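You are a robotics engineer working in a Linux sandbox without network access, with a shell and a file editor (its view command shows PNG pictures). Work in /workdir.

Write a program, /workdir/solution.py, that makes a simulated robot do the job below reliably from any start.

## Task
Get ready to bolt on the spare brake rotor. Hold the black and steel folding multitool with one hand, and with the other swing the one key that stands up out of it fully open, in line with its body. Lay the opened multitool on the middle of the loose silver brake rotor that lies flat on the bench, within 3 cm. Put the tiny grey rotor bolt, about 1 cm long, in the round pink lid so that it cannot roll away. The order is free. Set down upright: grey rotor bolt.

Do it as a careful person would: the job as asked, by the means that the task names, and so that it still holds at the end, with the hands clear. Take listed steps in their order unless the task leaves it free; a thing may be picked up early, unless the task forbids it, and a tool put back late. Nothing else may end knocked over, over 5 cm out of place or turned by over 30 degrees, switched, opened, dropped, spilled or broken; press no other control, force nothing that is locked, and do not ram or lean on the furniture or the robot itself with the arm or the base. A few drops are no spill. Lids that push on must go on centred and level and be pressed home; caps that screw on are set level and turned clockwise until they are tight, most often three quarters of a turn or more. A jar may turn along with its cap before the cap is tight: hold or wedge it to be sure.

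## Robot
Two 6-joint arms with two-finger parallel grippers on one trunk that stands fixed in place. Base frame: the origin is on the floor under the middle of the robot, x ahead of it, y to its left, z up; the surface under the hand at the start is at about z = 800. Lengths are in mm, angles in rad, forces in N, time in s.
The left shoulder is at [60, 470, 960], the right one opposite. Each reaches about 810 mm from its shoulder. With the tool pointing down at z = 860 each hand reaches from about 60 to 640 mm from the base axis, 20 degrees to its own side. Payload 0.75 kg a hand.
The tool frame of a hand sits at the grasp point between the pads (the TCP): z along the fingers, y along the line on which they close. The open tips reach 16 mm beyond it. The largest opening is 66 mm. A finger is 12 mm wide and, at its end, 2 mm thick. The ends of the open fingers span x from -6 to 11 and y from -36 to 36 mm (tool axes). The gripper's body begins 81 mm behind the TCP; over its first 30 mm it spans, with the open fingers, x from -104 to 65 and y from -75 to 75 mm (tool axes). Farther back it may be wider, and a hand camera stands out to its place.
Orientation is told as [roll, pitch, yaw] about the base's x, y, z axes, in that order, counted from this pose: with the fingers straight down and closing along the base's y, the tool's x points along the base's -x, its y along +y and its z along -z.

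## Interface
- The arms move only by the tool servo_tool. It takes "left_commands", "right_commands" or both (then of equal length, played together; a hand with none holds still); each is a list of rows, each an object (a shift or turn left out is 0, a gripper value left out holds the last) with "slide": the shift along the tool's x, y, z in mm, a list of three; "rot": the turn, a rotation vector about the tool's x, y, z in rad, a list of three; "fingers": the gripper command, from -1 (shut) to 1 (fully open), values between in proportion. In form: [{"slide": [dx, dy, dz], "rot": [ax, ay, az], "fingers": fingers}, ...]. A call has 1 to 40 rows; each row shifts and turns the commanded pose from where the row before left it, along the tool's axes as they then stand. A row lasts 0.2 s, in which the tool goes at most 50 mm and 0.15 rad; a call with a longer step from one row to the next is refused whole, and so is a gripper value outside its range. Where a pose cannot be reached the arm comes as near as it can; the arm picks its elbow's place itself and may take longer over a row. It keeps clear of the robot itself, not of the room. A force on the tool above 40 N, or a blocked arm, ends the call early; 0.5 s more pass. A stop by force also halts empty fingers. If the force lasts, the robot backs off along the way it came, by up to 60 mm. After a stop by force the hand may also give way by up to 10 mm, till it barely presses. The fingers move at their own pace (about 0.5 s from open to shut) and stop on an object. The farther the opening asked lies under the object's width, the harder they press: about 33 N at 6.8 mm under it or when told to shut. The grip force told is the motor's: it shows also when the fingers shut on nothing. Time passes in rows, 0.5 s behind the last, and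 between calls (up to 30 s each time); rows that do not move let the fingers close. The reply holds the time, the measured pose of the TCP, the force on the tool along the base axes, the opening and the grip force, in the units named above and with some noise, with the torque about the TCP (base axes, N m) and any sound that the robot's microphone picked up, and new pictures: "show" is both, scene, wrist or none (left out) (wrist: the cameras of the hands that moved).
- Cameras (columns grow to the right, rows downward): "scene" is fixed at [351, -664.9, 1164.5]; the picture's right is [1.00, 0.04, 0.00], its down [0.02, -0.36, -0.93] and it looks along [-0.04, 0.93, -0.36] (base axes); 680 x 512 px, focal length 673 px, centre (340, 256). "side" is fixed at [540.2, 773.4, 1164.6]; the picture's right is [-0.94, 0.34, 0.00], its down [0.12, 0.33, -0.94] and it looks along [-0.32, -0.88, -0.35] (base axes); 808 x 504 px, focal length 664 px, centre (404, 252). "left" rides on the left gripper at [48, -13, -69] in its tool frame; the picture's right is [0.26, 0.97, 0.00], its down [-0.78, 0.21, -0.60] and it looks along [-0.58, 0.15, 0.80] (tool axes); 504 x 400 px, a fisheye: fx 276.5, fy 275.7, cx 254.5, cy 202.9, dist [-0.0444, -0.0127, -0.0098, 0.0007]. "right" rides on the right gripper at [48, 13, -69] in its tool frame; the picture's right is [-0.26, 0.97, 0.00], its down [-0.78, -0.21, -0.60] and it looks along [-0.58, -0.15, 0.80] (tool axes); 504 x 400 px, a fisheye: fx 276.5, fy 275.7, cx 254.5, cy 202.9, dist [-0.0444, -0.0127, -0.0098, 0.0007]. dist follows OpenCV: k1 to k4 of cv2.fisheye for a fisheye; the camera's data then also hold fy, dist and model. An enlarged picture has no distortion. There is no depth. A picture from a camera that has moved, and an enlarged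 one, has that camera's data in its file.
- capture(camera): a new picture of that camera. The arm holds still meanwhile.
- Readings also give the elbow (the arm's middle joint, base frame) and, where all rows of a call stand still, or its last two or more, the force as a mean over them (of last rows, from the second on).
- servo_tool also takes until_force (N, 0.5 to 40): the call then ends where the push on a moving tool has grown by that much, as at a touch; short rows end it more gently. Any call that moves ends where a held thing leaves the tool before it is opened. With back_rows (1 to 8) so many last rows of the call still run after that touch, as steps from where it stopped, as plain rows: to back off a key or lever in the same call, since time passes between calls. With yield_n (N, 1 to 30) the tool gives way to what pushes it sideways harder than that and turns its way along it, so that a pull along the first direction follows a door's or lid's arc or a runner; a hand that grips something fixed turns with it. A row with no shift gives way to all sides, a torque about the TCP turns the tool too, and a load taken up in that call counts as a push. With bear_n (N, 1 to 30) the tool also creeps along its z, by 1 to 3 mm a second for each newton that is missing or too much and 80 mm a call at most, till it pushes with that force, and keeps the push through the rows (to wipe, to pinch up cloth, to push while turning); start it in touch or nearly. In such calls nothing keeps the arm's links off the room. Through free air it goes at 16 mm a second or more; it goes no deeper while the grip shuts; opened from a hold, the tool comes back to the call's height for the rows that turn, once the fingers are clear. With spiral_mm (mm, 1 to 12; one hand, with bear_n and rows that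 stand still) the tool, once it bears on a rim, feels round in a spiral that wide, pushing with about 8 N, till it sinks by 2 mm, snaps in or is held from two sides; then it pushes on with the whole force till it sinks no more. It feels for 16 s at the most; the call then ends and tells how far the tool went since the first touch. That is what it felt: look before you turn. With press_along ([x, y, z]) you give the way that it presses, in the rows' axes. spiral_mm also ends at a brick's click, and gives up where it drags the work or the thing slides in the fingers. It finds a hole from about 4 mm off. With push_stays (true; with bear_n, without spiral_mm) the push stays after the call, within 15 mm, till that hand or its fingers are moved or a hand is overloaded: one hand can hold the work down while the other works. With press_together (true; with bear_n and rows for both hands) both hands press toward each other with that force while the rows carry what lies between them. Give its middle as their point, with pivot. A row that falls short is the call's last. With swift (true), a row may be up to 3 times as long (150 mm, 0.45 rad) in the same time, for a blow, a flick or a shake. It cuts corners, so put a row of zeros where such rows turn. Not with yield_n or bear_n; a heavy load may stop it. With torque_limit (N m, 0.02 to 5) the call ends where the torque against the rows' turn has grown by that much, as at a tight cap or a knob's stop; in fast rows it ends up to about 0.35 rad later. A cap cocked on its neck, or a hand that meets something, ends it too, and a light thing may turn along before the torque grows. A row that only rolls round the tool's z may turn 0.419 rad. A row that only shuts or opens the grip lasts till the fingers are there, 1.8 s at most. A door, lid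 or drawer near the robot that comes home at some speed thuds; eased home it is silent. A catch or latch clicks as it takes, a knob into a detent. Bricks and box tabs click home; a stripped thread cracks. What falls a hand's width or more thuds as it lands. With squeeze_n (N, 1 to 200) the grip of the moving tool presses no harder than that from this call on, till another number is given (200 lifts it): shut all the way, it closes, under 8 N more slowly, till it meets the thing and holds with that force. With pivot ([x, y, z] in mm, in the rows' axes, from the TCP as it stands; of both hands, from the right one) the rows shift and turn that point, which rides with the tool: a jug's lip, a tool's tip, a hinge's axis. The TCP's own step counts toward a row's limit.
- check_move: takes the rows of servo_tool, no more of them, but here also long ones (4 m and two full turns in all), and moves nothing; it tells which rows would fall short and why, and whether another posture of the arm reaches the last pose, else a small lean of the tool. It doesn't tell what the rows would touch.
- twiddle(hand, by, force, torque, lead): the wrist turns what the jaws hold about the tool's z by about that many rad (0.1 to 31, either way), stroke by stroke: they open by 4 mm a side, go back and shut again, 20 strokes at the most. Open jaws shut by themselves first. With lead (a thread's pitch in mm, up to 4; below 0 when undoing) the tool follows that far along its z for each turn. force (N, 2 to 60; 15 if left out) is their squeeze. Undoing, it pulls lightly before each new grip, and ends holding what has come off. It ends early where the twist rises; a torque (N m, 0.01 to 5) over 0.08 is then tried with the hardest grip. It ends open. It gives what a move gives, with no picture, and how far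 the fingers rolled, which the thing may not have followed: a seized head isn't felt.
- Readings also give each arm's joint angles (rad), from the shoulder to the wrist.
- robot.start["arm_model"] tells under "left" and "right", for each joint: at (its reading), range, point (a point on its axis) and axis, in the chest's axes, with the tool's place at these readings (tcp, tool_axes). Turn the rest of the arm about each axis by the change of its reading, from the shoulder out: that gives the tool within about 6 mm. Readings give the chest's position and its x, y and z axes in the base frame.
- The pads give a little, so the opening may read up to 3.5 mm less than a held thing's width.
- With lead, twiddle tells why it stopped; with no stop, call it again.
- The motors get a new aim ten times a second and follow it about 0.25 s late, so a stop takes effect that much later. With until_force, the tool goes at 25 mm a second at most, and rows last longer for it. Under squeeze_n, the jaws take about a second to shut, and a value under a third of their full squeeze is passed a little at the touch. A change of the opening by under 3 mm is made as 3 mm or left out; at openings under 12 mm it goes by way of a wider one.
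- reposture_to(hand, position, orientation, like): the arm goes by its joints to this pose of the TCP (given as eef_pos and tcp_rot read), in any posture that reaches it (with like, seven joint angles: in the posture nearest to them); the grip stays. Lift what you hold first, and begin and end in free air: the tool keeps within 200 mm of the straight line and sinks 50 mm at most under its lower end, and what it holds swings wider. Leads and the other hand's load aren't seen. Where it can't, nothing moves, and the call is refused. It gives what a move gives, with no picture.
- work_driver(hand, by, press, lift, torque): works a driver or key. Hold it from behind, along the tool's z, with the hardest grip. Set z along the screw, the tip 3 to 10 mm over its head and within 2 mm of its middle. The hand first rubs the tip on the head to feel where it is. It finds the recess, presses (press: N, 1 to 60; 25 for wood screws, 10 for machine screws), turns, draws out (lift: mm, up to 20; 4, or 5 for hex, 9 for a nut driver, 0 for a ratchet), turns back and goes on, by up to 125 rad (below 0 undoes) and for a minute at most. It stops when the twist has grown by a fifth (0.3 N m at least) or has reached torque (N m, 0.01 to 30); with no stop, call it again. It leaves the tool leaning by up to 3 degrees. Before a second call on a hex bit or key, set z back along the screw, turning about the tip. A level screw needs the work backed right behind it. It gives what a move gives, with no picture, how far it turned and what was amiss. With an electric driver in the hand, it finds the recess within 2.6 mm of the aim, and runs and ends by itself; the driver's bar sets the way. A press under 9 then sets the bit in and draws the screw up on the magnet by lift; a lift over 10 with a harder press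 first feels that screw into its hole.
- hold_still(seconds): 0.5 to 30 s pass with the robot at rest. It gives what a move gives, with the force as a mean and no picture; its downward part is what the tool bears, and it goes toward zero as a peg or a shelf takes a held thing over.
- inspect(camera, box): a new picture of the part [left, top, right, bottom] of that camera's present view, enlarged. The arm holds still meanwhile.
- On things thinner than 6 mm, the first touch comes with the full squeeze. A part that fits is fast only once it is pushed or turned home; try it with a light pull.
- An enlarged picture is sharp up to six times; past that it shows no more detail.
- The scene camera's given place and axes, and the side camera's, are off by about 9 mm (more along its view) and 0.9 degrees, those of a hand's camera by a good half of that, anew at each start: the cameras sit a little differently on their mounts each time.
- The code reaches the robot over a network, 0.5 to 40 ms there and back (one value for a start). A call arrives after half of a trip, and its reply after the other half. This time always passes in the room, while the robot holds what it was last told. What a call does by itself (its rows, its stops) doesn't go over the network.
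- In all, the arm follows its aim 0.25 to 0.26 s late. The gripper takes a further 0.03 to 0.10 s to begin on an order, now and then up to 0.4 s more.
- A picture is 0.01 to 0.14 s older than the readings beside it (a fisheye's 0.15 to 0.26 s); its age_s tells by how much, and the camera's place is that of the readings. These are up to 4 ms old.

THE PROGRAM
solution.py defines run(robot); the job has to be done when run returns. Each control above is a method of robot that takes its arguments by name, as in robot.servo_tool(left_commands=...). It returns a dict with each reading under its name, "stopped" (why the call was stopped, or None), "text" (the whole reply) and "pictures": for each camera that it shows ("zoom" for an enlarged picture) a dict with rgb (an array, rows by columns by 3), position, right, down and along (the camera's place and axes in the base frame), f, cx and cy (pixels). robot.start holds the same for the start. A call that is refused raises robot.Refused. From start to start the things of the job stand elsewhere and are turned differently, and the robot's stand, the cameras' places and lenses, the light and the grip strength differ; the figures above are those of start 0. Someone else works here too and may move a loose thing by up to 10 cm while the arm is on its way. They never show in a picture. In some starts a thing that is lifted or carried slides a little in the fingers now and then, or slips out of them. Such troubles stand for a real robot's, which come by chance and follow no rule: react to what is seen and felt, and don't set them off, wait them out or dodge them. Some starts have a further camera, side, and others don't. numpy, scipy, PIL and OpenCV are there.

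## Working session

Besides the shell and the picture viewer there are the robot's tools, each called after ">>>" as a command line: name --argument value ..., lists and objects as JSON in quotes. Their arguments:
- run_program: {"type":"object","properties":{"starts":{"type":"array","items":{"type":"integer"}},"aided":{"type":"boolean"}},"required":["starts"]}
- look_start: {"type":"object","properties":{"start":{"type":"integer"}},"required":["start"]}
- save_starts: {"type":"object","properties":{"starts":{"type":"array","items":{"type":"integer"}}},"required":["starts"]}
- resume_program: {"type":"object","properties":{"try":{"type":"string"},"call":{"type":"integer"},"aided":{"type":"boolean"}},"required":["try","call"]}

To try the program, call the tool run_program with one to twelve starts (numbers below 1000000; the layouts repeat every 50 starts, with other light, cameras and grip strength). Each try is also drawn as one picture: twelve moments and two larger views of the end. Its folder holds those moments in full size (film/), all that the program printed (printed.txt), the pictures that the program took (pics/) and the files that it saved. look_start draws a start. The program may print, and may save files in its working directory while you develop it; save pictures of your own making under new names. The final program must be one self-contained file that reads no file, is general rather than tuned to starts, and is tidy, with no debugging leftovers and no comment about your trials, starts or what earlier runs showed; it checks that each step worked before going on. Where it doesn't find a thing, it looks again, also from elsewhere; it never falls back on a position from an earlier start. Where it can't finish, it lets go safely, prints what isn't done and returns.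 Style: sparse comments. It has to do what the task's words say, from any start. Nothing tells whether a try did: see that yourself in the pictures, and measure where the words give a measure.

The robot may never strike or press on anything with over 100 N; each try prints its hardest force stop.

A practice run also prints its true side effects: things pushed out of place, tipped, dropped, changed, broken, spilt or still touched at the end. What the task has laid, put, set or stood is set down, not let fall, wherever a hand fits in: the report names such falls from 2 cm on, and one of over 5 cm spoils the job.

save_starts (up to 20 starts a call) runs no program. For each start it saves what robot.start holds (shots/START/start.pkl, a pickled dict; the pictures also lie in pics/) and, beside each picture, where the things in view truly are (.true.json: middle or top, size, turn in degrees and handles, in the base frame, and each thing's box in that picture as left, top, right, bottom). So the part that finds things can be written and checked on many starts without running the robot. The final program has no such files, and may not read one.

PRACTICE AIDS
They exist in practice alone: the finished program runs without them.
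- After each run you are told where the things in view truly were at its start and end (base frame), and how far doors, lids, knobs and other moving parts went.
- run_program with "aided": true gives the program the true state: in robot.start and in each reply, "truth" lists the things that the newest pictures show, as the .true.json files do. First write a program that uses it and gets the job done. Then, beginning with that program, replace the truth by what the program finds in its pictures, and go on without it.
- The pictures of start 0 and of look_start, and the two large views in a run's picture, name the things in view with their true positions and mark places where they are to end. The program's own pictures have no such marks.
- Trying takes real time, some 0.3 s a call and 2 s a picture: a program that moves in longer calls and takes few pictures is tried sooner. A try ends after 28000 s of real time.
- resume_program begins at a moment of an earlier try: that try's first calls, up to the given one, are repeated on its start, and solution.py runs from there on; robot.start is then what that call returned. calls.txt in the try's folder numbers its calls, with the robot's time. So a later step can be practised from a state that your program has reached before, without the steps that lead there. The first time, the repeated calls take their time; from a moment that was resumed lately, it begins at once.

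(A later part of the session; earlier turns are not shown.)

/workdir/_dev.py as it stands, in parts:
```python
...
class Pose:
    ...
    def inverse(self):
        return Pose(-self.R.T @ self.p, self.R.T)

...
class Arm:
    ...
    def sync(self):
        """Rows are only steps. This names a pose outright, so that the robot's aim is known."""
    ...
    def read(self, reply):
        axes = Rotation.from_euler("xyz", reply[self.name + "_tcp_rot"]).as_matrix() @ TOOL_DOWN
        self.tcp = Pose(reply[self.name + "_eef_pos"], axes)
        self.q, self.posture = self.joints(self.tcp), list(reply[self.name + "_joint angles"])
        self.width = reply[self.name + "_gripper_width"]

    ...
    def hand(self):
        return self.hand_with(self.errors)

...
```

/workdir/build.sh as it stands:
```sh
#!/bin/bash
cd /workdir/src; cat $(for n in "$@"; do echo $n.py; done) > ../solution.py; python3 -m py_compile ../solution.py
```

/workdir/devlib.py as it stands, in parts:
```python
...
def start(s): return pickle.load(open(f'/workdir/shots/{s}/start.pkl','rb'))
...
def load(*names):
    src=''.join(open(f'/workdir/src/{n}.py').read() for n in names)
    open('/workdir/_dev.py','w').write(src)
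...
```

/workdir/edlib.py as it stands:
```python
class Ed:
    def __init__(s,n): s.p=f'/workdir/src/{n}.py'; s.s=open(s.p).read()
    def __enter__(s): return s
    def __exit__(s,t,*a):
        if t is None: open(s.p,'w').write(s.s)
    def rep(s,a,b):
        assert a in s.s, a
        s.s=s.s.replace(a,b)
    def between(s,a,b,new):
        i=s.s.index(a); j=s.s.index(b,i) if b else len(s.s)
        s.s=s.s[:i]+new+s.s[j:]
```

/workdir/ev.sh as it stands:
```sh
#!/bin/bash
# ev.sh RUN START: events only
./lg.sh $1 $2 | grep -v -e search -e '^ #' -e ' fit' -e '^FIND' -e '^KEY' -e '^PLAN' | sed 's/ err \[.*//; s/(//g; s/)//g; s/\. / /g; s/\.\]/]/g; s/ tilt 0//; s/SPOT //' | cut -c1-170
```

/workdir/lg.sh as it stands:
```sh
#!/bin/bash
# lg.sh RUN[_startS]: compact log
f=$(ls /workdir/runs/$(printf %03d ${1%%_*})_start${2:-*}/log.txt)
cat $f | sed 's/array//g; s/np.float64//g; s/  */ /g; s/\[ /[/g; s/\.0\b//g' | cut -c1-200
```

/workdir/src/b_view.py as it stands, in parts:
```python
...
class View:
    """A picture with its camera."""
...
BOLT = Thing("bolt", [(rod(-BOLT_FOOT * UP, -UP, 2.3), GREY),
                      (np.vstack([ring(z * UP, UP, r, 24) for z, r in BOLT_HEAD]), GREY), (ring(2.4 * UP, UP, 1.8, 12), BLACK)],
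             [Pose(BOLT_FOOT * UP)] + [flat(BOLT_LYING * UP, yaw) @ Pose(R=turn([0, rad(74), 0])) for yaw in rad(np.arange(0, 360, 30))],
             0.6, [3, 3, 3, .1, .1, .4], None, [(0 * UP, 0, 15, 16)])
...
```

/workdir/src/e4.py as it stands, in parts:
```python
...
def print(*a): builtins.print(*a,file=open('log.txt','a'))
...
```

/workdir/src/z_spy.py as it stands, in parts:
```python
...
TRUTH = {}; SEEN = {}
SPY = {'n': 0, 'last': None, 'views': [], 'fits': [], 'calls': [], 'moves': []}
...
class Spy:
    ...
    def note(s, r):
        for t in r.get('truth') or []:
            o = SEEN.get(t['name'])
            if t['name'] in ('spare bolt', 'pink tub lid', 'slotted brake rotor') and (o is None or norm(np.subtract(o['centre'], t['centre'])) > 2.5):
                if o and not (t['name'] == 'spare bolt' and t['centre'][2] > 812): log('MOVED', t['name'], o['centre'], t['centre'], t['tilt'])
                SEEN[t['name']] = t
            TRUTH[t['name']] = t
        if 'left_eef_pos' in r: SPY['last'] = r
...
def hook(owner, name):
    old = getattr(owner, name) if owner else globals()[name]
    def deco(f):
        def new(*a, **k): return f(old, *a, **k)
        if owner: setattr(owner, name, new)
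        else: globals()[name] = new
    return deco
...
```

```bash
cd /workdir; ./build.sh a_geom b_view c_arm d_job z_spy; ./ev.sh 29 35 | head -120
```

```text
BOLT_STEP #2 t2
 TIPS right [0.85, 0.52, 0.54, 0.84, 0.84, 0.63, 0.54, 0.85, 0.84] [45 6.1 -84.9]
 right pink lid [350.1, 79.4, 800 ], 0, 0 true [352, 78, 806] yaw 91
 right pink lid [355.5, 75 , 800 ], -1, 0 true [352, 78, 806] yaw 91
 right pink lid [357.4, 75.9, 800 ], 0, 0 true [352, 78, 806] yaw 91
 right pink lid [356.7, 76.4, 800 ], 0, 0 true [352, 78, 806] yaw 91
 right pink lid [357.3, 76.3, 800 ], 0, 0 true [352, 78, 806] yaw 91
 right bolt [464 , -262.3, 808.6], 4, 0 true [462, -259, 805] yaw 96
 -> plan_bolt [-0.31, 0.44]
 right bolt [461.9, -264.3, 808.6], 9, 0 true [462, -259, 805] yaw 96
 -> plan_bolt [-0.31, 0.44]
 right bolt [462 , -264.9, 808.6], 13, 0 true [462, -259, 805] yaw 96
MOVED spare bolt [462, -259, 805] [394, -232, 803] 74
 right bolt None true [394, -232, 803] yaw -72 tilt 74
TROUBLE the bolt is no longer where it was
RECOVER #29 t42
BOLT_STEP #35 t53
 right pink lid [355.6, 76.3, 800 ], 0, 0 true [352, 78, 806] yaw 91
 right bolt None true [394, -232, 803] yaw -72 tilt 74
 right bolt [393.7, -234.9, 804.7], -170, 74 true [394, -232, 803] yaw -72 tilt 74
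 right bolt [393.7, -234.9, 804.7], -170, 74 true [394, -232, 803] yaw -72 tilt 74
 -> plan_bolt [0.18, 0.54]
 right bolt [391.2, -237.8, 804.7], -169, 74 true [394, -232, 803] yaw -72 tilt 74
 -> plan_bolt [0.19, 0.54]
 right bolt [391.6, -238.3, 804.7], -170, 74 true [394, -232, 803] yaw -72 tilt 74
 right bolt [389.7, -238.7, 804.7], -169, 74 true [394, -232, 803] yaw -72 tilt 74
FEEL_FLOOR #56 t76 [392.5 -238.2 802.5] 800
 right bolt [388.3, -238.8, 804.7], -159, 74 true [394, -232, 803] yaw -72 tilt 74
TAKE #69 t90 right bolt [388.3 -238.8 804.7] 
CARRY #70 t98 right [344.6 57.4 808.4]
 HELD v29 [0.52] change [1.5 0.5 -3.3] [6.3 0.9 0.2] [-0.2 0 1.4] at [345.3 57.2 826.6] 116 7.8 true [341, 60, 824] yaw -141 tilt 10
 right pink lid [352.7, 77 , 800 ], 0, 0 true [352, 78, 806] yaw 91
CARRY #75 t106 right [342.7 57.1 811.8]
 HELD v32 [0.68] change [0.4 0.3 -1.3] [3.7 0.5 0.1] [-0.2 0 1.4] at [343.2 57.2 830 ] 127 7.5 true [339, 60, 827] yaw -129 tilt 7
 right pink lid [356.3, 72.9, 800 ], 0, 0 true [352, 78, 806] yaw 91
PUT_DOWN #79 t107 right [346.1 53.1 811.8]
MOVED spare bolt [339, 60, 827] [343, 58, 812] 7
MOVED spare bolt [343, 58, 812] [343, 56, 809] 7
MOVED spare bolt [343, 56, 809] [345, 58, 808] 16
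MOVED spare bolt [345, 58, 808] [344, 60, 805] 74
 -> bolt_step None
BOLT_STEP #92 t123
 right pink lid [357.8, 75.8, 800 ], 0, 0 true [353, 76, 806] yaw 91
 right bolt [345.4, 60.6, 806.7], 127, 74 true [344, 60, 805] yaw -139 tilt 74
 -> plan_bolt [2.22, 0.66]
 right bolt [346.2, 59 , 806.7], 121, 74 true [344, 60, 805] yaw -139 tilt 74
 -> plan_bolt [2.11, 0.54]
 right bolt [346.5, 57.3, 806.7], 130, 74 true [344, 60, 805] yaw -139 tilt 74
 right bolt [347.5, 55.5, 806.7], 131, 74 true [344, 60, 805] yaw -139 tilt 74
FEEL_FLOOR #113 t151 [346.1 57.9 804.5] 802
MOVED pink tub lid [352, 78, 806] [353, 75, 806] 0
 right bolt [347.5, 55.3, 806.7], 131, 74 true [344, 59, 805] yaw -139 tilt 74
TAKE #132 t170 right bolt [347.5 55.3 806.7] 
CARRY #133 t178 right [348.7 56.4 805 ]
 HELD v46 [0.6] change [1.5 -0.3 1.1] [5.7 1.4 -0.7] [0.3 -0 -2.2] at [345.7 57.1 825.8] 10 73.9 true [341, 62, 825] yaw 101 tilt 73
 right pink lid [354.3, 71 , 800 ], 0, 0 true [353, 75, 806] yaw 91
CARRY #138 t190 right [342.7 52.7 805 ]
 HELD v49 [0.5] change [1 0.2 0.2] [-3.3 8.3 1.6] [0.3 -0 -2.2] at [341.2 49.7 822.2] 147 73.9 true [338, 54, 821] yaw -123 tilt 74
 right pink lid [362.2, 63.8, 800 ], 0, 0 true [353, 75, 806] yaw 91
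PUT_DOWN #142 t200 right [350.4 45.7 805 ]
MOVED spare bolt [338, 54, 821] [347, 49, 810] 74
MOVED spare bolt [347, 49, 810] [349, 50, 808] 74
MOVED spare bolt [349, 50, 808] [348, 50, 805] 74
 -> bolt_step None
BOLT_STEP #151 t213
 right pink lid [356.5, 73.3, 800 ], 0, 0 true [353, 74, 806] yaw 91
 right bolt [349.9, 50.5, 806.7], 135, 74 true [349, 50, 805] yaw -124 tilt 74
 -> plan_bolt [2.36, 0.66]
 right bolt [349.8, 47.9, 806.7], 144, 74 true [349, 50, 805] yaw -124 tilt 74
 -> plan_bolt [2.25, 0.66]
 right bolt None true [349, 50, 805] yaw -124 tilt 74
TROUBLE the bolt is no longer where it was
RECOVER #166 t230
BOLT_STEP #172 t244
 right pink lid [358.2, 73 , 800 ], 0, 0 true [353, 74, 806] yaw 91
 right bolt [350.5, 50.1, 806.7], 138, 74 true [349, 50, 805] yaw -124 tilt 74
 -> plan_bolt [2.14, 0.54]
 right bolt [350.5, 47.9, 806.7], 137, 74 true [349, 50, 805] yaw -124 tilt 74
 -> plan_bolt [2.12, 0.54]
 right bolt [351.5, 46.9, 806.7], 132, 74 true [349, 50, 805] yaw -124 tilt 74
 right bolt None true [349, 50, 805] yaw -124 tilt 74
TROUBLE the bolt is no longer where it was
RECOVER #189 t263
BOLT_STEP #195 t276
 right pink lid [358.3, 73.8, 800 ], 0, 0 true [353, 74, 806] yaw 91
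 right bolt [350.5, 50.1, 806.7], 140, 74 true [349, 50, 805] yaw -124 tilt 74
 -> plan_bolt [2.18, 0.54]
 right bolt None true [349, 50, 805] yaw -124 tilt 74
TROUBLE the bolt is no longer where it was
RECOVER #205 t290
BOLT_STEP #210 t301
 right pink lid [357.6, 72.7, 800 ], 0, 0 true [353, 74, 806] yaw 91
 right bolt [350.5, 50.7, 806.7], 141, 74 true [349, 50, 805] yaw -124 tilt 74
 -> plan_bolt [2.2, 0.54]
 right bolt None true [349, 50, 805] yaw -124 tilt 74
TROUBLE the bolt is no longer where it was
RECOVER #220 t315
BOLT_STEP #225 t326
 right pink lid [358.8, 74 , 800 ], 0, 0 true [353, 74, 806] yaw 91
 right bolt [350.6, 51.1, 806.7], 142, 74 true [349, 50, 805] yaw -124 tilt 74
 -> plan_bolt [2.21, 0.54]
 right bolt None true [349, 50, 805] yaw -124 tilt 74
TROUBLE the bolt is no longer where it was
RECOVER #235 t340
BOLT_STEP #240 t351
 right pink lid [358.9, 74.8, 800 ], 0, 0 true [353, 74, 806] yaw 91
 right bolt [351 , 51.2, 806.7], 140, 74 true [349, 50, 805] yaw -124 tilt 74
 -> plan_bolt [2.18, 0.54]
 right bolt None true [349, 50, 805] yaw -124 tilt 74
TROUBLE the bolt is no longer where it was
RECOVER #250 t365
BOLT_STEP #255 t376
 right pink lid [357.2, 74 , 800 ], 0, 0 true [353, 74, 806] yaw 91
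 right bolt [349.9, 51.2, 806.7], 141, 74 true [349, 50, 805] yaw -124 tilt 74
 -> plan_bolt [2.21, 0.54]
 right bolt None true [349, 50, 805] yaw -124 tilt 74
TROUBLE the bolt is no longer where it was
GIVING UP
```

```bash
cd /workdir; ./ev.sh 29 40 | head -60; sed -n 25,45p runs/029_start40/calls.txt | cut -c1-150
```

```text
BOLT_STEP #2 t2
 TIPS right [0.84, 0.84, 0.84, 0.84, 0.84, 0.84, 0.84, 0.34, 0.17] [47.9 20.5 -85 ]
 right pink lid [403.8, -27.7, 800 ], 0, 0 true [405, -30, 806] yaw 8
 right pink lid [409.7, -35.8, 800 ], -1, 0 true [405, -30, 806] yaw 8
 right pink lid [409.9, -35.2, 800 ], 0, 0 true [405, -30, 806] yaw 8
 right pink lid [409.8, -34.7, 800 ], 0, 0 true [405, -30, 806] yaw 8
 right pink lid [409.2, -34.3, 800 ], 0, 0 true [405, -30, 806] yaw 8
 right bolt [601.4, -96 , 808.6], 1, 0 true [597, -89, 805] yaw 166
 -> plan_bolt [1.13, 0.79]
 right bolt [600.7, -97.9, 808.6], 5, 0 true [597, -89, 805] yaw 166
 -> plan_bolt [1.13, 0.79]
MOVED spare bolt [597, -89, 805] [692, -74, 803] 74
 right bolt None true [692, -74, 803] yaw 131 tilt 74
TROUBLE the bolt is no longer where it was
RECOVER #27 t46
BOLT_STEP #33 t58
 right pink lid [408.9, -34.9, 800 ], 0, 0 true [405, -30, 806] yaw 8
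 right bolt None true [692, -74, 803] yaw 131 tilt 74
 right bolt [698.6, -80.5, 804.7], 6, 74 true [692, -74, 803] yaw 131 tilt 74
 right bolt [698.6, -80.5, 804.7], 6, 74 true [692, -74, 803] yaw 131 tilt 74
 -> plan_bolt [0.63, 0.79]
 right bolt [698.3, -83.1, 804.7], 6, 74 true [692, -74, 803] yaw 131 tilt 74
 -> plan_bolt [0.63, 0.79]
 right bolt [697.2, -83.6, 804.7], 6, 74 true [692, -74, 803] yaw 131 tilt 74
 right bolt [696.1, -84.3, 804.7], 7, 74 true [692, -74, 803] yaw 131 tilt 74
FEEL_FLOOR #51 t80 [699.2 -82.1 803.4] 800
 TEXT ['stopped in row 3 right hand: the force on the tool passed its limit at 40 N the readings are from after the stop; the commanded pose is now the measured one']
TROUBLE the right arm stopped in row 3 right hand: the force on the tool passed its limit at 40 N the readings are from after the stop; the commanded pose is now the meas
RECOVER #53 t83
 TEXT ['stopped in row 3 right hand: the force on the tool passed its limit at 40 N the readings are from after the stop; the commanded pose is now the measured one']
BOLT_STEP #58 t89
 TEXT ['stopped in row 3 right hand: the force on the tool passed its limit at 40 N the readings are from after the stop; the commanded pose is now the measured one']
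TROUBLE the right arm stopped in row 3 right hand: the force on the tool passed its limit at 40 N the readings are from after the stop; the commanded pose is now the meas
RECOVER #59 t90
BOLT_STEP #65 t104
 right pink lid [409.2, -34.3, 800 ], 0, 0 true [405, -30, 806] yaw 8
 right bolt [699.5, -81.1, 804.7], 5, 74 true [692, -74, 803] yaw 131 tilt 74
 -> plan_bolt [0.62, 0.79]
 right bolt [699.4, -82.7, 804.7], 7, 74 true [692, -74, 803] yaw 131 tilt 74
 -> plan_bolt [0.64, 0.79]
 right bolt [697.9, -83.6, 804.7], 7, 74 true [692, -74, 803] yaw 131 tilt 74
 right bolt [696.2, -84.2, 804.7], 7, 74 true [692, -74, 803] yaw 131 tilt 74
FEEL_FLOOR #82 t126 [699.2 -82 803.4] 800
 TEXT ['right hand out of reach, approached as far as the arm can: row 1 row 1: joint 2 at its end 1 is at the shoulder; short by 8 mm and 0.017 rad']
TROUBLE the right arm fell short
RECOVER #100 t148
 TEXT ['stopped in row 4 right hand: the force on the tool passed its limit at 40 N the readings are from after the stop; the commanded pose is now the measured one']
BOLT_STEP #105 t155
 TEXT ['stopped in row 3 right hand: the force on the tool passed its limit at 40 N the readings are from after the stop; the commanded pose is now the measured one']
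TROUBLE the right arm stopped in row 3 right hand: the force on the tool passed its limit at 40 N the readings are from after the stop; the commanded pose is now the meas
RECOVER #106 t156
BOLT_STEP #112 t170
 right pink lid [409.9, -34.2, 800 ], 0, 0 true [405, -30, 806] yaw 8
 right bolt [699.8, -81.2, 804.7], 4, 74 true [692, -74, 803] yaw 131 tilt 74
 -> plan_bolt [0.6, 0.79]
 right bolt [698.4, -83.1, 804.7], 5, 74 true [692, -74, 803] yaw 131 tilt 74
 -> plan_bolt [0.61, 0.79]
 right bolt [697.4, -83.7, 804.7], 6, 74 true [692, -74, 803] yaw 131 tilt 74
 right bolt [694.9, -84.9, 804.7], 6, 74 true [692, -74, 803] yaw 131 tilt 74
FEEL_FLOOR #129 t192 [698 -82.7 803.4] 800
25 45.9 s servo_tool
26 45.9 s inspect
27 46.1 s inspect
28 48.2 s servo_tool
29 50.1 s servo_tool
30 55.1 s servo_tool
31 55.9 s reposture_to
32 57.2 s servo_tool
33 58.0 s reposture_to
34 62.2 s servo_tool
35 62.2 s capture
36 65.0 s servo_tool
37 65.1 s inspect
38 65.2 s capture
39 65.7 s inspect
40 69.5 s servo_tool
41 71.2 s servo_tool
42 71.3 s inspect
43 71.4 s inspect
44 73.9 s servo_tool
45 75.2 s servo_tool
```

```bash
cd /workdir; sed -n 164,175p runs/029_start35/calls.txt; sed -n 27,38p runs/029_start35/calls.txt
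```

```text
164 230.5 s inspect
165 230.6 s inspect
166 230.6 s inspect
167 232.5 s servo_tool
168 234.2 s servo_tool
169 241.0 s servo_tool
170 241.7 s reposture_to
171 243.1 s servo_tool
172 243.8 s reposture_to
173 249.0 s servo_tool
174 249.0 s capture
175 251.2 s servo_tool
27 42.4 s servo_tool
28 42.4 s inspect
29 42.5 s inspect
30 44.9 s servo_tool
31 46.9 s servo_tool
32 50.5 s servo_tool
33 51.2 s reposture_to
34 52.5 s servo_tool
35 53.2 s reposture_to
36 58.2 s servo_tool
37 58.2 s capture
38 62.3 s servo_tool
```

>>> resume_program --try "029_start35" --call 172 --aided true

```text
start 35: the program crashed; ended at 245 s after 1 calls; force stops 0; side effects: spare bolt tipped; picture: runs/030_start35/film.png
truly, at the start (base frame, mm): folding multitool middle [510.0, 168.0, 807.0], turned -90.0 degrees; star key middle [518.0, 142.0, 821.0], turned to 70.0 degrees (shut 0.0, open 180.0); slotted brake rotor middle [349.0, 277.0, 801.0], turned 84.0 degrees; spare bolt middle [462.0, -259.0, 805.0], turned 96.0 degrees; pink lid top [352.0, 78.0, 802.0], turned 91.0 degrees; four millimetre key middle [502.0, 183.0, 807.0], turned to -0.0 degrees (shut 0.0, open 180.0); five millimetre key middle [513.0, 181.0, 807.0], turned to -0.0 degrees (shut 0.0, open 180.0); three millimetre key middle [497.0, 149.0, 807.0], turned to -0.0 degrees (shut 0.0, open 180.0); thinnest hex key middle [523.0, 190.0, 807.0], turned to -0.0 degrees (shut 0.0, open 180.0); cross-head key middle [507.0, 150.0, 807.0], turned to -0.0 degrees (shut 0.0, open 180.0); pink tub lid middle [352.0, 78.0, 806.0], turned 91.0 degrees
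truly, at the end (base frame, mm): folding multitool middle [510.0, 168.0, 807.0], turned -90.0 degrees; star key middle [518.0, 142.0, 821.0], turned to 70.0 degrees (shut 0.0, open 180.0); slotted brake rotor middle [349.0, 277.0, 801.0], turned 84.0 degrees; spare bolt middle [349.0, 50.0, 805.0], turned -124.0 degrees; pink lid top [353.0, 74.0, 802.0], turned 91.0 degrees; four millimetre key middle [502.0, 183.0, 807.0], turned to -0.0 degrees (shut 0.0, open 180.0); five millimetre key middle [513.0, 181.0, 807.0], turned to -0.0 degrees (shut 0.0, open 180.0); thinnest hex key middle [523.0, 190.0, 807.0], turned to -0.0 degrees (shut 0.0, open 180.0); three millimetre key middle [497.0, 149.0, 807.0], turned to -0.0 degrees (shut 0.0, open 180.0); cross-head key middle [507.0, 150.0, 807.0], turned to -0.0 degrees (shut 0.0, open 180.0); pink tub lid middle [353.0, 74.0, 806.0], turned 91.0 degrees; grey shop towel middle [429.0, -750.0, 806.0], its own corners [[288.0, -599.0, 805.0], [302.0, -896.0, 803.0], [557.0, -900.0, 807.0], [568.0, -603.0, 803.0]], 89% lying open; pink rag middle [674.0, -374.0, 816.0], its own corners [[675.0, -223.0, 803.0], [653.0, -474.0, 803.0], [656.0, -517.0, 806.0], [787.0, -308.0, 808.0]], 38% lying open
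truly, parts that move: star key turns from 0 (shut) to 180 (open) degrees: 70 at the start, 70 to 70 on the way, 70 at the end; four millimetre key turns from 0 (shut) to 180 (open) degrees: -0 at the start, -0 to -0 on the way, -0 at the end; five millimetre key turns from 0 (shut) to 180 (open) degrees: -0 at the start, -0 to -0 on the way, -0 at the end; three millimetre key turns from 0 (shut) to 180 (open) degrees: -0 at the start, -0 to -0 on the way, -0 at the end; thinnest hex key turns from 0 (shut) to 180 (open) degrees: -0 at the start, -0 to -0 on the way, -0 at the end; cross-head key turns from 0 (shut) to 180 (open) degrees: -0 at the start, -0 to -0 on the way, -0 at the end; pliers handle turns from 0 (shut) to 32 (open) degrees: 0 at the start, 0 to 0 on the way, 0 at the end
Traceback (most recent call last):
  File "solution.py", line 1276, in new
    def new(*a, **k): return f(old, *a, **k)
                             ~^^^^^^^^^^^^^^
  File "solution.py", line 1363, in _
    try: old(Spy(robot))
         ~~~^^^^^^^^^^^^
  File "solution.py", line 1242, in run
    Job(robot).run()
    ~~~^^^^^^^
  File "solution.py", line 870, in __init__
    self.left, self.right = Arm(robot, "left", ROTOR), Arm(robot, "right", LID)
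                            ~~~^^^^^^^^^^^^^^^^^^^^^^
  File "solution.py", line 415, in __init__
    self.lens = View(robot.start["pictures"][name])
                     ~~~~~~~~~~~~~~~~~~~~~~~^^^^^^
KeyError: 'left'
```

```bash
cd /workdir; grep -n -A22 "def __init__(self, robot, name" src_bak26/c_arm.py | tail -14; grep -n -B3 -A3 "self.mount = " src_old/*.py | head -40; head -8 runs/029_start35/log.txt; python3 - <<'E'
import pickle,numpy as np
for s in (35,36,37,38):
    calls,moves=pickle.load(open(f'runs/029_start{s}/moves.pkl','rb'))
    import glob
    st=glob.glob(f'shots/{s}/start.pkl')
    if st:
        S=pickle.load(open(st[0],'rb'))
        m=[m for m in moves if m['arm']=='right'][0]
        print(s,np.round(np.array(m['j0'])-np.array(S['right_joint angles']),4))
        m=[m for m in moves if m['arm']=='left'][0]
        print(s,np.round(np.array(m['j0'])-np.array(S['left_joint angles']),4))
E
```

```text
43-        self.read(robot.start)
44-        self.sync()
45-        self.lens = View(robot.start["pictures"][name])
46-        self.mount = self.hand.inverse() @ self.lens.camera
47-        self.aligned = False
48-        self.load = self.held = self.other = None
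49-
50-    def sync(self):
51-        """Rows are only steps. This names a pose outright, so that the robot's aim is known."""
52-        aim = self.tcp_at(self.q + self.lags_at(self.q).mean(0))
53-        angles = Rotation.from_matrix(aim.R @ TOOL_DOWN).as_euler("xyz")
54-        try:
55-            reply = self.robot.reposture_to(hand=self.name, position=aim.p.tolist(), orientation=angles.tolist(),
56-                                            like=self.posture)
src_old/c_arm.py-31-        self.read(robot.start)
src_old/c_arm.py-32-        self.aim = self.tcp
src_old/c_arm.py-33-        self.lens = View(robot.start["pictures"][name])
src_old/c_arm.py:34:        self.mount = (self.tcp @ TIPS).inverse() @ self.lens.camera
src_old/c_arm.py-35-
src_old/c_arm.py-36-    def read(self, reply):
src_old/c_arm.py-37-        axes = Rotation.from_euler("xyz", reply[self.name + "_tcp_rot"]).as_matrix() @ TOOL_DOWN
--
src_old/x_arm.py-18-        self.read(robot.start)
src_old/x_arm.py-19-        self.aim = self.pose
src_old/x_arm.py-20-        self.full = View(robot.start['pictures'][name])
src_old/x_arm.py:21:        self.mount = self.pose.inverse() @ Pose(self.full.eye, self.full.axes.T)
src_old/x_arm.py-22-
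src_old/x_arm.py-23-    def read(self, reply):
src_old/x_arm.py-24-        self.reply = reply
BOLT_STEP #2 t2
    #3 l t7 n12 at [ 279.1  410.2 1000.7] err [ 0.9  1.2 -0.7] F [5 0 4] w 66.0
    #4 r t10 n13 at [324.7   2.4 965.2] err [ 1.1 -0.3  1.1] F [4 8 1] w 66.0
  TIPS right [0.85, 0.52, 0.54, 0.84, 0.84, 0.63, 0.54, 0.85, 0.84] [ 45.    6.1 -84.9]
FIND #5 t10 right pink lid
    #6 r t12 n4 at [324.5   2.  968.7] err [-0.3 -0.3 -2.1] F [3 5 1] w 66.0
   search v1 pink lid r35 0.0s [0.83, 0.0, 0.0, 0.0]
   search v1 pink lid r35 0.0s [0.82, 0.0, 0.0, 0.0]
35 [-0.002 -0.002  0.    -0.004  0.003  0.002 -0.002]
35 [0. 0. 0. 0. 0. 0. 0.]
36 [ 0.     0.     0.    -0.002  0.     0.001  0.   ]
36 [ 0.     0.     0.    -0.004  0.     0.003  0.   ]
37 [ 0.    -0.001  0.    -0.003  0.     0.005  0.   ]
37 [0. 0. 0. 0. 0. 0. 0.]
38 [ 0.     0.     0.    -0.001  0.001 -0.002  0.   ]
38 [-0.002  0.     0.     0.    -0.002 -0.001  0.   ]
```

```bash
cd /workdir; python3 - <<'E'
from edlib import Ed
with Ed('c_arm') as e:
    e.rep("""        self.read(robot.start)
        self.sync()
        self.lens = View(robot.start["pictures"][name])
        self.mount = self.hand.inverse() @ self.lens.camera
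        self.aligned = False
        self.load = self.held = self.other = None
""","""        self.read(robot.start)
        self.lens = View(robot.start["pictures"][name])
        self.mount = self.hand.inverse() @ self.lens.camera
        self.aligned = False
        self.load = self.held = self.other = None
        self.sync()
""")
with Ed('z_spy') as e:
    e.rep("""s.Refused = robot.Refused; s.note(robot.start)
""","""s.Refused = robot.Refused; s.note(robot.start)
        if 'left' not in (robot.start.get('pictures') or {}):
            pics = {c: robot.capture(camera=c)['pictures'][c] for c in ('scene', 'left', 'right')}
            s.start = {**robot.start, 'pictures': pics}
""")
E
./build.sh a_geom b_view c_arm d_job z_spy
```

```text
(no output)
```

>>> resume_program --try "029_start35" --call 172 --aided true

```text
start 35: the program ran to its end; ended at 655 s after 310 calls; force stops 0; side effects: none; picture: runs/031_start35/film.png
truly, at the start (base frame, mm): folding multitool middle [510.0, 168.0, 807.0], turned -90.0 degrees; star key middle [518.0, 142.0, 821.0], turned to 70.0 degrees (shut 0.0, open 180.0); slotted brake rotor middle [349.0, 277.0, 801.0], turned 84.0 degrees; spare bolt middle [462.0, -259.0, 805.0], turned 96.0 degrees; pink lid top [352.0, 78.0, 802.0], turned 91.0 degrees; four millimetre key middle [502.0, 183.0, 807.0], turned to -0.0 degrees (shut 0.0, open 180.0); five millimetre key middle [513.0, 181.0, 807.0], turned to -0.0 degrees (shut 0.0, open 180.0); three millimetre key middle [497.0, 149.0, 807.0], turned to -0.0 degrees (shut 0.0, open 180.0); thinnest hex key middle [523.0, 190.0, 807.0], turned to -0.0 degrees (shut 0.0, open 180.0); cross-head key middle [507.0, 150.0, 807.0], turned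 to -0.0 degrees (shut 0.0, open 180.0); pink tub lid middle [352.0, 78.0, 806.0], turned 91.0 degrees
truly, at the end (base frame, mm): folding multitool middle [350.0, 286.0, 809.0], turned -93.0 degrees; star key middle [356.0, 240.0, 809.0], turned to 180.0 degrees (shut 0.0, open 180.0); slotted brake rotor middle [348.0, 277.0, 801.0], turned 85.0 degrees; spare bolt middle [342.0, 93.0, 807.0], turned 176.0 degrees; pink lid top [352.0, 76.0, 802.0], turned 91.0 degrees; four millimetre key middle [343.0, 302.0, 809.0], turned to -0.0 degrees (shut 0.0, open 180.0); thinnest hex key middle [365.0, 307.0, 809.0], turned to -0.0 degrees (shut 0.0, open 180.0); five millimetre key middle [354.0, 298.0, 809.0], turned to -0.0 degrees (shut 0.0, open 180.0); three millimetre key middle [336.0, 267.0, 809.0], turned to -0.0 degrees (shut 0.0, open 180.0); cross-head key middle [347.0, 268.0, 809.0], turned to -0.0 degrees (shut 0.0, open 180.0); pink tub lid middle [352.0, 76.0, 806.0], turned 91.0 degrees; grey shop towel middle [429.0, -750.0, 806.0], its own corners [[288.0, -599.0, 805.0], [302.0, -896.0, 803.0], [557.0, -900.0, 807.0], [568.0, -603.0, 803.0]], 89% lying open; pink rag middle [674.0, -374.0, 816.0], its own corners [[675.0, -223.0, 803.0], [653.0, -474.0, 803.0], [656.0, -517.0, 806.0], [787.0, -308.0, 808.0]], 38% lying open
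truly, parts that move: star key turns from 0 (shut) to 180 (open) degrees: 70 at the start, 70 to 180 on the way, 180 at the end; four millimetre key turns from 0 (shut) to 180 (open) degrees: -0 at the start, -0 to -0 on the way, -0 at the end; five millimetre key turns from 0 (shut) to 180 (open) degrees: -0 at the start, -0 to -0 on the way, -0 at the end; three millimetre key turns from 0 (shut) to 180 (open) degrees: -0 at the start, -0 to -0 on the way, -0 at the end; thinnest hex key turns from 0 (shut) to 180 (open) degrees: -0 at the start, -0 to -0 on the way, -0 at the end; cross-head key turns from 0 (shut) to 180 (open) degrees: -0 at the start, -0 to -0 on the way, -0 at the end; pliers handle turns from 0 (shut) to 32 (open) degrees: 0 at the start, 0 to 0 on the way, 0 at the end
```

```bash
cd /workdir; ./ev.sh 31 35 | head -70
```

```text
BOLT_STEP #2 t245
 TIPS right [0.86, 0.18, 0.43, 0.85, 0.86, 0.86, 0.55, 0.85, 0.86] [44.8 5.9 -85 ]
 right pink lid [350.4, 74.6, 800 ], 0, 0 true [353, 74, 806] yaw 91
 right pink lid [356.2, 71.4, 800 ], 0, 0 true [353, 74, 806] yaw 91
 right pink lid [358 , 73.1, 800 ], 0, 0 true [353, 74, 806] yaw 91
 right pink lid [357.8, 73 , 800 ], 0, 0 true [353, 74, 806] yaw 91
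 right pink lid [357.2, 73.5, 800 ], 0, 0 true [353, 74, 806] yaw 91
 right bolt None true [349, 50, 805] yaw -124 tilt 74
 right bolt None true [349, 50, 805] yaw -124 tilt 74
 right bolt None true [349, 50, 805] yaw -124 tilt 74
 right bolt None true [349, 50, 805] yaw -124 tilt 74
 right bolt None true [349, 50, 805] yaw -124 tilt 74
 right bolt None true [349, 50, 805] yaw -124 tilt 74
 right bolt None true [349, 50, 805] yaw -124 tilt 74
 right bolt None true [349, 50, 805] yaw -124 tilt 74
 right bolt None true [349, 50, 805] yaw -124 tilt 74
 right bolt None true [349, 50, 805] yaw -124 tilt 74
 right bolt None true [349, 50, 805] yaw -124 tilt 74
 right bolt None true [349, 50, 805] yaw -124 tilt 74
 right bolt None true [349, 50, 805] yaw -124 tilt 74
 right bolt None true [349, 50, 805] yaw -124 tilt 74
 right bolt None true [349, 50, 805] yaw -124 tilt 74
 right bolt None true [349, 50, 805] yaw -124 tilt 74
 right bolt None true [349, 50, 805] yaw -124 tilt 74
 right bolt None true [349, 50, 805] yaw -124 tilt 74
 right bolt None true [349, 50, 805] yaw -124 tilt 74
 right bolt None true [349, 50, 805] yaw -124 tilt 74
 right bolt None true [349, 50, 805] yaw -124 tilt 74
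 right bolt None true [349, 50, 805] yaw -124 tilt 74
 right bolt None true [349, 50, 805] yaw -124 tilt 74
 right bolt None true [349, 50, 805] yaw -124 tilt 74
 right bolt None true [349, 50, 805] yaw -124 tilt 74
 right bolt None true [349, 50, 805] yaw -124 tilt 74
 right bolt None true [349, 50, 805] yaw -124 tilt 74
 right bolt None true [349, 50, 805] yaw -124 tilt 74
 right bolt None true [349, 50, 805] yaw -124 tilt 74
 right bolt None true [349, 50, 805] yaw -124 tilt 74
 right bolt None true [349, 50, 805] yaw -124 tilt 74
 right bolt None true [349, 50, 805] yaw -124 tilt 74
 right bolt None true [349, 50, 805] yaw -124 tilt 74
 right bolt None true [349, 50, 805] yaw -124 tilt 74
 right bolt None true [349, 50, 805] yaw -124 tilt 74
 right bolt None true [349, 50, 805] yaw -124 tilt 74
 right bolt None true [349, 50, 805] yaw -124 tilt 74
 right bolt None true [349, 50, 805] yaw -124 tilt 74
 right bolt None true [349, 50, 805] yaw -124 tilt 74
 right bolt None true [349, 50, 805] yaw -124 tilt 74
 right bolt None true [349, 50, 805] yaw -124 tilt 74
 right bolt None true [349, 50, 805] yaw -124 tilt 74
 right bolt None true [349, 50, 805] yaw -124 tilt 74
 right bolt None true [349, 50, 805] yaw -124 tilt 74
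 right bolt None true [349, 50, 805] yaw -124 tilt 74
 right bolt [349.7, 50.5, 806.7], 139, 74 true [349, 50, 805] yaw -124 tilt 74
 TIPS left [0.97, 0.97, 0.97, 0.97, 0.97, 0.97, 0.97, 0.97, 0.06] [49 -14.2 -82.8]
 left brake rotor [350.7, 283.2, 800 ], -1, 0 true [349, 277, 801] yaw 84
 left brake rotor [351.5, 280.4, 800 ], 0, 0 true [349, 277, 801] yaw 84
 left brake rotor [352.4, 281.3, 800 ], 0, 0 true [349, 277, 801] yaw 84
 left brake rotor [353.5, 281.5, 800 ], 0, 0 true [349, 277, 801] yaw 84
 left pink lid [360.5, 77.1, 800 ], 0, 0 true [353, 74, 806] yaw 91
 left pink lid [357.3, 72.4, 800 ], 0, 0 true [353, 74, 806] yaw 91
 left bolt [350.2, 52.5, 806.7], 142, 74 true [349, 50, 805] yaw -124 tilt 74
 -> plan_bolt [5.61, 0.54]
 left bolt [350 , 51.8, 806.7], 142, 74 true [349, 50, 805] yaw -124 tilt 74
 -> plan_bolt [5.61, 0.54]
 left bolt [349.4, 52.1, 806.7], 141, 74 true [349, 50, 805] yaw -124 tilt 74
 left bolt [348.3, 52.5, 806.7], 141, 74 true [349, 50, 805] yaw -124 tilt 74
FEEL_FLOOR #121 t359 [350.5 50.7 804.5] 802
 left bolt [349.3, 51.6, 806.7], 139, 74 true [351, 49, 805] yaw -124 tilt 74
TAKE #131 t370 left bolt [349.3 51.6 806.7] 
MOVED pink tub lid [353, 74, 806] [355, 76, 806] 0
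```

>>> resume_program --try "029_start40" --call 33 --aided true

```text
start 40: the program ran to its end; ended at 569 s after 810 calls; force stops 0; side effects: spare bolt tipped; picture: runs/032_start40/film.png
truly, at the start (base frame, mm): folding multitool middle [572.0, 18.0, 807.0], turned -90.0 degrees; star key middle [580.0, -8.0, 821.0], turned to 70.0 degrees (shut 0.0, open 180.0); slotted brake rotor middle [407.0, 257.0, 801.0], turned 130.0 degrees; spare bolt middle [597.0, -89.0, 805.0], turned 166.0 degrees; pink lid top [405.0, -30.0, 802.0], turned 8.0 degrees; pink tub lid middle [405.0, -30.0, 806.0], turned 8.0 degrees; four millimetre key middle [564.0, 33.0, 807.0], turned to -0.0 degrees (shut 0.0, open 180.0); three millimetre key middle [559.0, -1.0, 807.0], turned to -0.0 degrees (shut 0.0, open 180.0); five millimetre key middle [575.0, 31.0, 807.0], turned to -0.0 degrees (shut 0.0, open 180.0); cross-head key middle [569.0, 0.0, 807.0], turned to -0.0 degrees (shut 0.0, open 180.0); thinnest hex key middle [585.0, 40.0, 807.0], turned to -0.0 degrees (shut 0.0, open 180.0)
truly, at the end (base frame, mm): folding multitool middle [572.0, 18.0, 807.0], turned -90.0 degrees; star key middle [580.0, -8.0, 821.0], turned to 70.0 degrees (shut 0.0, open 180.0); slotted brake rotor middle [407.0, 257.0, 801.0], turned 130.0 degrees; spare bolt middle [692.0, -74.0, 803.0], turned 131.0 degrees; pink lid top [405.0, -30.0, 802.0], turned 8.0 degrees; pink rag middle [674.0, -424.0, 816.0], its own corners [[675.0, -273.0, 803.0], [653.0, -524.0, 803.0], [656.0, -567.0, 806.0], [787.0, -358.0, 808.0]], 38% lying open; pink tub lid middle [405.0, -30.0, 806.0], turned 8.0 degrees
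truly, parts that move: star key turns from 0 (shut) to 180 (open) degrees: 70 at the start, 70 to 70 on the way, 70 at the end; four millimetre key turns from 0 (shut) to 180 (open) degrees: -0 at the start, -0 to -0 on the way, -0 at the end; three millimetre key turns from 0 (shut) to 180 (open) degrees: -0 at the start, -0 to -0 on the way, -0 at the end; five millimetre key turns from 0 (shut) to 180 (open) degrees: -0 at the start, -0 to -0 on the way, -0 at the end; cross-head key turns from 0 (shut) to 180 (open) degrees: -0 at the start, -0 to -0 on the way, -0 at the end; thinnest hex key turns from 0 (shut) to 180 (open) degrees: -0 at the start, -0 to -0 on the way, -0 at the end; pliers handle turns from 0 (shut) to 32 (open) degrees: 0 at the start, 0 to 0 on the way, 0 at the end
gave up
```

```bash
cd /workdir; ./ev.sh 31 35 | sed -n 70,95p; echo ......; ./ev.sh 32 40 | uniq -c | head -70
```

```text
MOVED pink tub lid [353, 74, 806] [355, 76, 806] 0
CARRY #132 t378 left [344.7 91.1 808 ]
 HELD v91 [0.68] change [0.9 -0.2 -1.3] [-7.1 2 0.9] [0.6 -0 -2.8] at [345.1 88.7 829.9] 64 6.2 true [343, 88, 825] yaw 176 tilt 8
 left pink lid [358.1, 76.2, 800 ], 0, 0 true [355, 76, 806] yaw 91
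CARRY #137 t385 left [345.4 94.8 808 ]
 HELD v94 [0.67] change [1 -0.3 -1.5] [-6.9 1.6 0.7] [0.6 -0 -2.8] at [345.4 92.4 830.9] 65 6.2 true [344, 92, 826] yaw 176 tilt 8
 left pink lid [358.3, 76 , 800 ], 0, 0 true [355, 76, 806] yaw 91
PUT_DOWN #141 t387 left [345.6 94.6 808 ]
MOVED spare bolt [344, 92, 826] [343, 94, 810] 8
MOVED spare bolt [343, 94, 810] [344, 94, 807] 8
 -> bolt_step None
BOLT_STEP #150 t398
MOVED pink tub lid [355, 76, 806] [352, 76, 806] 0
 right pink lid [357.8, 75.5, 800 ], 0, 0 true [352, 76, 806] yaw 91
 right bolt [346.3, 91.4, 810.6], -4, 0 true [342, 93, 807] yaw 176
 -> bolt_step True
MULTITOOL_STEP #157 t414
 left multitool [511.6, 170.7, 807 ], -89, 0 true [510, 168, 807] yaw -90 key 70
 left multitool [513 , 170.5, 807 ], -89, 0 true [510, 168, 807] yaw -90 key 70
 key v104 70 clarity 0.92 body yaw -89 true [510, 168, 807] yaw -90 key 70
SHIFT #166 t430 [513 170.5 807 ] 
 -> plan_shift ['left', [-12, 0, 0.82], [510., 5., 807], -90]
 left multitool [511.2, 168.9, 807 ], -89, 0 true [510, 168, 807] yaw -90 key 70
 left multitool [511.1, 169.2, 807 ], -89, 0 true [510, 168, 807] yaw -90 key 70
 left multitool [511.4, 167.8, 807 ], -89, 0 true [510, 168, 807] yaw -90 key 70
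TAKE #176 t452 left multitool [511.4 167.8 807 ] 
......
      1 BOLT_STEP #2 t60
      1  TIPS right [0.83, 0.83, 0.83, 0.83, 0.2, 0.83, 0.83, 0.33, 0.2] [47.7 20.8 -84.9]
      1  right pink lid [403.2, -27.9, 800 ], 0, 0 true [405, -30, 806] yaw 8
      1  right pink lid [409.5, -36.2, 800 ], -1, 0 true [405, -30, 806] yaw 8
      1  right pink lid [410.3, -34.7, 800 ], 0, 0 true [405, -30, 806] yaw 8
      1  right pink lid [411., -34., 800], 0, 0 true [405, -30, 806] yaw 8
      1  right pink lid [410.1, -34.4, 800 ], 0, 0 true [405, -30, 806] yaw 8
     88  right bolt None true [692, -74, 803] yaw 131 tilt 74
      1 TROUBLE the bolt is not to be found
      1 RECOVER #136 t150
      1 BOLT_STEP #141 t157
      1  right pink lid [409.9, -34.4, 800 ], 0, 0 true [405, -30, 806] yaw 8
     68  right bolt None true [692, -74, 803] yaw 131 tilt 74
      1 TROUBLE the bolt is not to be found
      1 RECOVER #232 t210
      1 BOLT_STEP #237 t218
      1  right pink lid [409.9, -34.2, 800 ], 0, 0 true [405, -30, 806] yaw 8
     67  right bolt None true [692, -74, 803] yaw 131 tilt 74
      1 TROUBLE the bolt is not to be found
      1 RECOVER #326 t270
      1 BOLT_STEP #331 t276
      1  right pink lid [410.4, -33.4, 800 ], 0, 0 true [405, -30, 806] yaw 8
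     70  right bolt None true [692, -74, 803] yaw 131 tilt 74
      1 TROUBLE the bolt is not to be found
      1 RECOVER #424 t329
      1 BOLT_STEP #429 t336
      1  right pink lid [410.6, -33.9, 800 ], 0, 0 true [405, -30, 806] yaw 8
     68  right bolt None true [692, -74, 803] yaw 131 tilt 74
      1 TROUBLE the bolt is not to be found
      1 RECOVER #520 t388
      1 BOLT_STEP #525 t396
      1  right pink lid [410.6, -33.6, 800 ], 0, 0 true [405, -30, 806] yaw 8
     67  right bolt None true [692, -74, 803] yaw 131 tilt 74
      1 TROUBLE the bolt is not to be found
      1 RECOVER #615 t448
      1 BOLT_STEP #620 t455
      1  right pink lid [410.5, -33.6, 800 ], 0, 0 true [405, -30, 806] yaw 8
     68  right bolt None true [692, -74, 803] yaw 131 tilt 74
      1 TROUBLE the bolt is not to be found
      1 RECOVER #711 t508
      1 BOLT_STEP #716 t515
      1  right pink lid [409.9, -34.2, 800 ], 0, 0 true [405, -30, 806] yaw 8
     68  right bolt None true [692, -74, 803] yaw 131 tilt 74
      1 TROUBLE the bolt is not to be found
      1 GIVING UP
```

```bash
cd /workdir; python3 - <<'E'
import pickle,numpy as np
np.set_printoptions(precision=3,suppress=True,linewidth=200)
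S=pickle.load(open('shots/40/start.pkl','rb'))
m=S['arm_model']['right']
for k,v in m.items(): print(k,np.array(v).tolist())
calls,moves=pickle.load(open('runs/029_start40/moves.pkl','rb'))
for m in moves:
    if 40<m['n']<56 or 76<m['n']<101: print(m['n'],m['kind'],'q',m['q'],'j',np.array(m['j']),'aim',m['aims'][-1][:3],'min',m['aims'][:,1].min().round(3),m['aims'][:,2].min().round(3),'F',m['F'])
E
```

```text
at [1.04126, 0.15359, 0.0, 1.2596, 0.00052, 1.73974, 1.03969]
range [[-3.05433, 3.05433], [-1.81514, 1.22173], [0.0, 0.0], [0.03491, 3.10669], [-3.05433, 3.05433], [-1.8326, 2.19911], [-3.05433, 3.05433]]
point [[60.0, -470.0, -48.1], [60.0, -470.0, 0.0], [60.0, -470.0, 0.0], [112.9, -379.6, 287.4], [212.7, -209.1, 318.8], [262.6, -123.9, 334.5], [261.9, -124.9, 229.7]]
axis [[0.0, 0.0, 1.0], [-0.863, 0.5052, 0.0], [0.0, 0.0, 0.0], [-0.863, 0.5052, 0.0], [0.4989, 0.8523, 0.157], [-0.8631, 0.5051, 0.0005], [-0.0062, -0.0096, -0.9999]]
slides [False, False, False, False, False, False, False]
tcp [261.4, -125.8, 134.7]
tool_axes [[-1.0, -0.0009, 0.0054], [-0.0009, 1.0, -0.0096], [-0.0054, -0.0096, -0.9999]]
41 go q [ 0.516  0.573  0.913  0.228  0.46  -0.292] j [ 0.517  0.801  0.     1.11   0.229  0.461 -0.293] aim [0.515 0.605 0.909] min 0.579 0.9 F [0.5, -0.5, -0.8]
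44 go q [ 0.512  0.683  1.041  0.25   0.446 -0.32 ] j [ 0.513  0.691  0.     1.237  0.25   0.445 -0.321] aim [0.512 0.712 1.032] min 0.655 0.944 F [-7.1, -3.1, -3.0]
45 go q [ 0.507  0.692  1.058  0.243  0.432 -0.308] j [ 0.508  0.682  0.     1.253  0.241  0.433 -0.307] aim [0.507 0.719 1.048] min 0.719 1.048 F [-8.3, -3.8, -3.7]
46 go q [ 0.518  0.425  0.723  0.193  0.5   -0.246] j [ 0.518  0.949  0.     0.92   0.192  0.501 -0.248] aim [0.518 0.454 0.712] min 0.428 0.704 F [-14.0, -9.4, -2.7]
49 go q [ 0.523  0.281  0.512  0.182  0.561 -0.232] j [ 0.524  1.093  0.     0.709  0.18   0.562 -0.229] aim [0.522 0.316 0.509] min 0.289 0.499 F [9.4, 5.6, -0.7]
52 go q [ 0.526  0.155  0.286  0.157  0.658 -0.197] j [ 0.525  1.218  0.     0.487  0.157  0.656 -0.197] aim [0.524 0.193 0.292] min 0.167 0.284 F [20.2, 12.0, -1.1]
53 trim q [ 0.525  0.16   0.308  0.155  0.648 -0.2  ] j [ 0.525  1.215  0.     0.504  0.154  0.649 -0.197] aim [0.524 0.194 0.294] min 0.194 0.294 F [8.9, 5.3, 0.0]
54 None q [ 0.526  0.161  0.309  0.151  0.647 -0.195] j [ 0.525  1.215  0.     0.504  0.154  0.648 -0.197] aim [0.525 0.16  0.308] min 0.16 0.308 F [8.7, 5.5, -0.2]
55 go q [ 0.523  0.196  0.339  0.162  0.642 -0.206] j [ 0.524  1.176  0.     0.539  0.161  0.641 -0.206] aim [0.51  0.717 1.043] min 0.242 0.339 F [-30.5, -17.4, 2.6]
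77 go q [ 0.514  0.414  0.705  0.22   0.51  -0.286] j [ 0.515  0.96   0.     0.902  0.22   0.511 -0.286] aim [0.514 0.447 0.7  ] min 0.421 0.692 F [-1.7, -0.7, -0.4]
80 go q [ 0.52   0.277  0.504  0.189  0.568 -0.247] j [ 0.52   1.098  0.     0.702  0.19   0.567 -0.25 ] aim [0.519 0.31  0.498] min 0.285 0.49 F [4.8, 3.2, -3.5]
83 go q [ 0.522  0.165  0.3    0.174  0.657 -0.229] j [ 0.522  1.211  0.     0.492  0.171  0.66  -0.227] aim [0.522 0.191 0.287] min 0.165 0.28 F [-7.0, -3.7, -0.3]
84 trim q [ 0.522  0.156  0.279  0.17   0.669 -0.225] j [ 0.522  1.218  0.     0.476  0.171  0.668 -0.227] aim [0.522 0.189 0.285] min 0.161 0.277 F [-22.7, -11.4, -0.4]
85 trim q [ 0.522  0.158  0.314  0.173  0.644 -0.225] j [ 0.522  1.216  0.     0.51   0.173  0.644 -0.225] aim [0.522 0.188 0.286] min 0.159 0.286 F [-0.2, -1.0, -2.5]
86 trim q [ 0.522  0.158  0.309  0.168  0.641 -0.221] j [ 0.522  1.216  0.     0.504  0.169  0.644 -0.222] aim [0.522 0.189 0.285] min 0.189 0.278 F [23.9, 13.8, -2.2]
87 trim q [ 0.522  0.16   0.295  0.173  0.657 -0.228] j [ 0.522  1.215  0.     0.49   0.175  0.656 -0.23 ] aim [0.523 0.191 0.286] min 0.191 0.286 F [-19.5, -10.1, -0.4]
88 trim q [ 0.521  0.153  0.283  0.174  0.665 -0.226] j [ 0.522  1.222  0.     0.478  0.173  0.667 -0.227] aim [0.522 0.19  0.286] min 0.162 0.286 F [10.9, 5.3, -1.3]
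89 push q [ 0.524  0.153  0.285  0.172  0.656 -0.226] j [ 0.524  1.222  0.     0.482  0.173  0.658 -0.227] aim [0.523 0.186 0.287] min 0.186 0.287 F [11.9, 7.1, 0.0]
90 push q [ 0.523  0.151  0.297  0.17   0.65  -0.222] j [ 0.522  1.222  0.     0.497  0.173  0.649 -0.227] aim [0.523 0.183 0.287] min 0.17 0.287 F [-17.9, -10.7, -0.8]
91 push q [ 0.521  0.148  0.299  0.185  0.641 -0.237] j [ 0.522  1.225  0.     0.496  0.182  0.642 -0.234] aim [0.523 0.181 0.287] min 0.158 0.287 F [14.3, 9.0, -2.2]
92 push q [ 0.522  0.151  0.294  0.174  0.649 -0.231] j [ 0.524  1.225  0.     0.487  0.171  0.653 -0.229] aim [0.523 0.178 0.287] min 0.158 0.28 F [-22.0, -12.0, 0.5]
93 push q [ 0.522  0.148  0.299  0.177  0.638 -0.226] j [ 0.522  1.225  0.     0.499  0.178  0.635 -0.227] aim [0.523 0.176 0.287] min 0.147 0.287 F [9.7, 4.9, -0.6]
94 push q [ 0.523  0.151  0.297  0.174  0.637 -0.222] j [ 0.522  1.223  0.     0.494  0.176  0.637 -0.225] aim [0.523 0.173 0.287] min 0.145 0.28 F [11.4, 5.4, 0.7]
95 push q [ 0.522  0.154  0.3    0.183  0.636 -0.234] j [ 0.522  1.22   0.     0.496  0.183  0.639 -0.236] aim [0.523 0.17  0.286] min 0.142 0.286 F [-25.5, -13.4, 2.0]
96 push q [ 0.521  0.152  0.313  0.179  0.617 -0.23 ] j [ 0.522  1.225  0.     0.504  0.176  0.621 -0.229] aim [0.523 0.168 0.286] min 0.14 0.279 F [2.2, 1.7, 0.4]
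97 push q [ 0.523  0.148  0.291  0.174  0.633 -0.224] j [ 0.522  1.225  0.     0.489  0.175  0.634 -0.227] aim [0.523 0.165 0.286] min 0.137 0.279 F [7.5, 3.3, 2.3]
98 push q [ 0.522  0.154  0.302  0.175  0.627 -0.227] j [ 0.522  1.222  0.     0.494  0.175  0.632 -0.227] aim [0.523 0.162 0.285] min 0.134 0.285 F [-30.5, -16.2, 4.6]
99 push q [ 0.521  0.15   0.308  0.181  0.616 -0.237] j [ 0.522  1.225  0.     0.503  0.182  0.618 -0.237] aim [0.523 0.159 0.284] min 0.131 0.278 F [-28.4, -16.9, 3.0]
100 push q [ 0.522  0.146  0.305  0.181  0.611 -0.236] j [ 0.522  1.227  0.     0.506  0.18   0.607 -0.236] aim [0.523 0.157 0.284] min 0.128 0.277 F [20.2, 9.3, 9.2]
```

```bash
cd /workdir; python3 - <<'E'
from edlib import Ed
with Ed('z_spy') as e:
    e.rep("""            pics = {c: robot.capture(camera=c)['pictures'][c] for c in ('scene', 'left', 'right')}
""","""            rs = {c: robot.capture(camera=c) for c in ('scene', 'left', 'right')}
            pics = {c: r['pictures'][c] for c, r in rs.items()}
            for r in rs.values(): s.note(r)
            SPY['resumed'] = True
""")
    e.rep("""V_LAST = [None]
""","""V_LAST = [None]
@hook(Bench, 'survey')
def _(old, self, view):
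    old(self, view)
    if SPY.get('resumed') and 'spare bolt' in TRUTH: self.known[BOLT] = Pose(TRUTH['spare bolt']['centre'])
""")
with Ed('d_job') as e:
    e.rep("for x in (330, 500)]","for x in (330, 490, 640)]")
E
./build.sh a_geom b_view c_arm d_job z_spy
```

```text
(no output)
```

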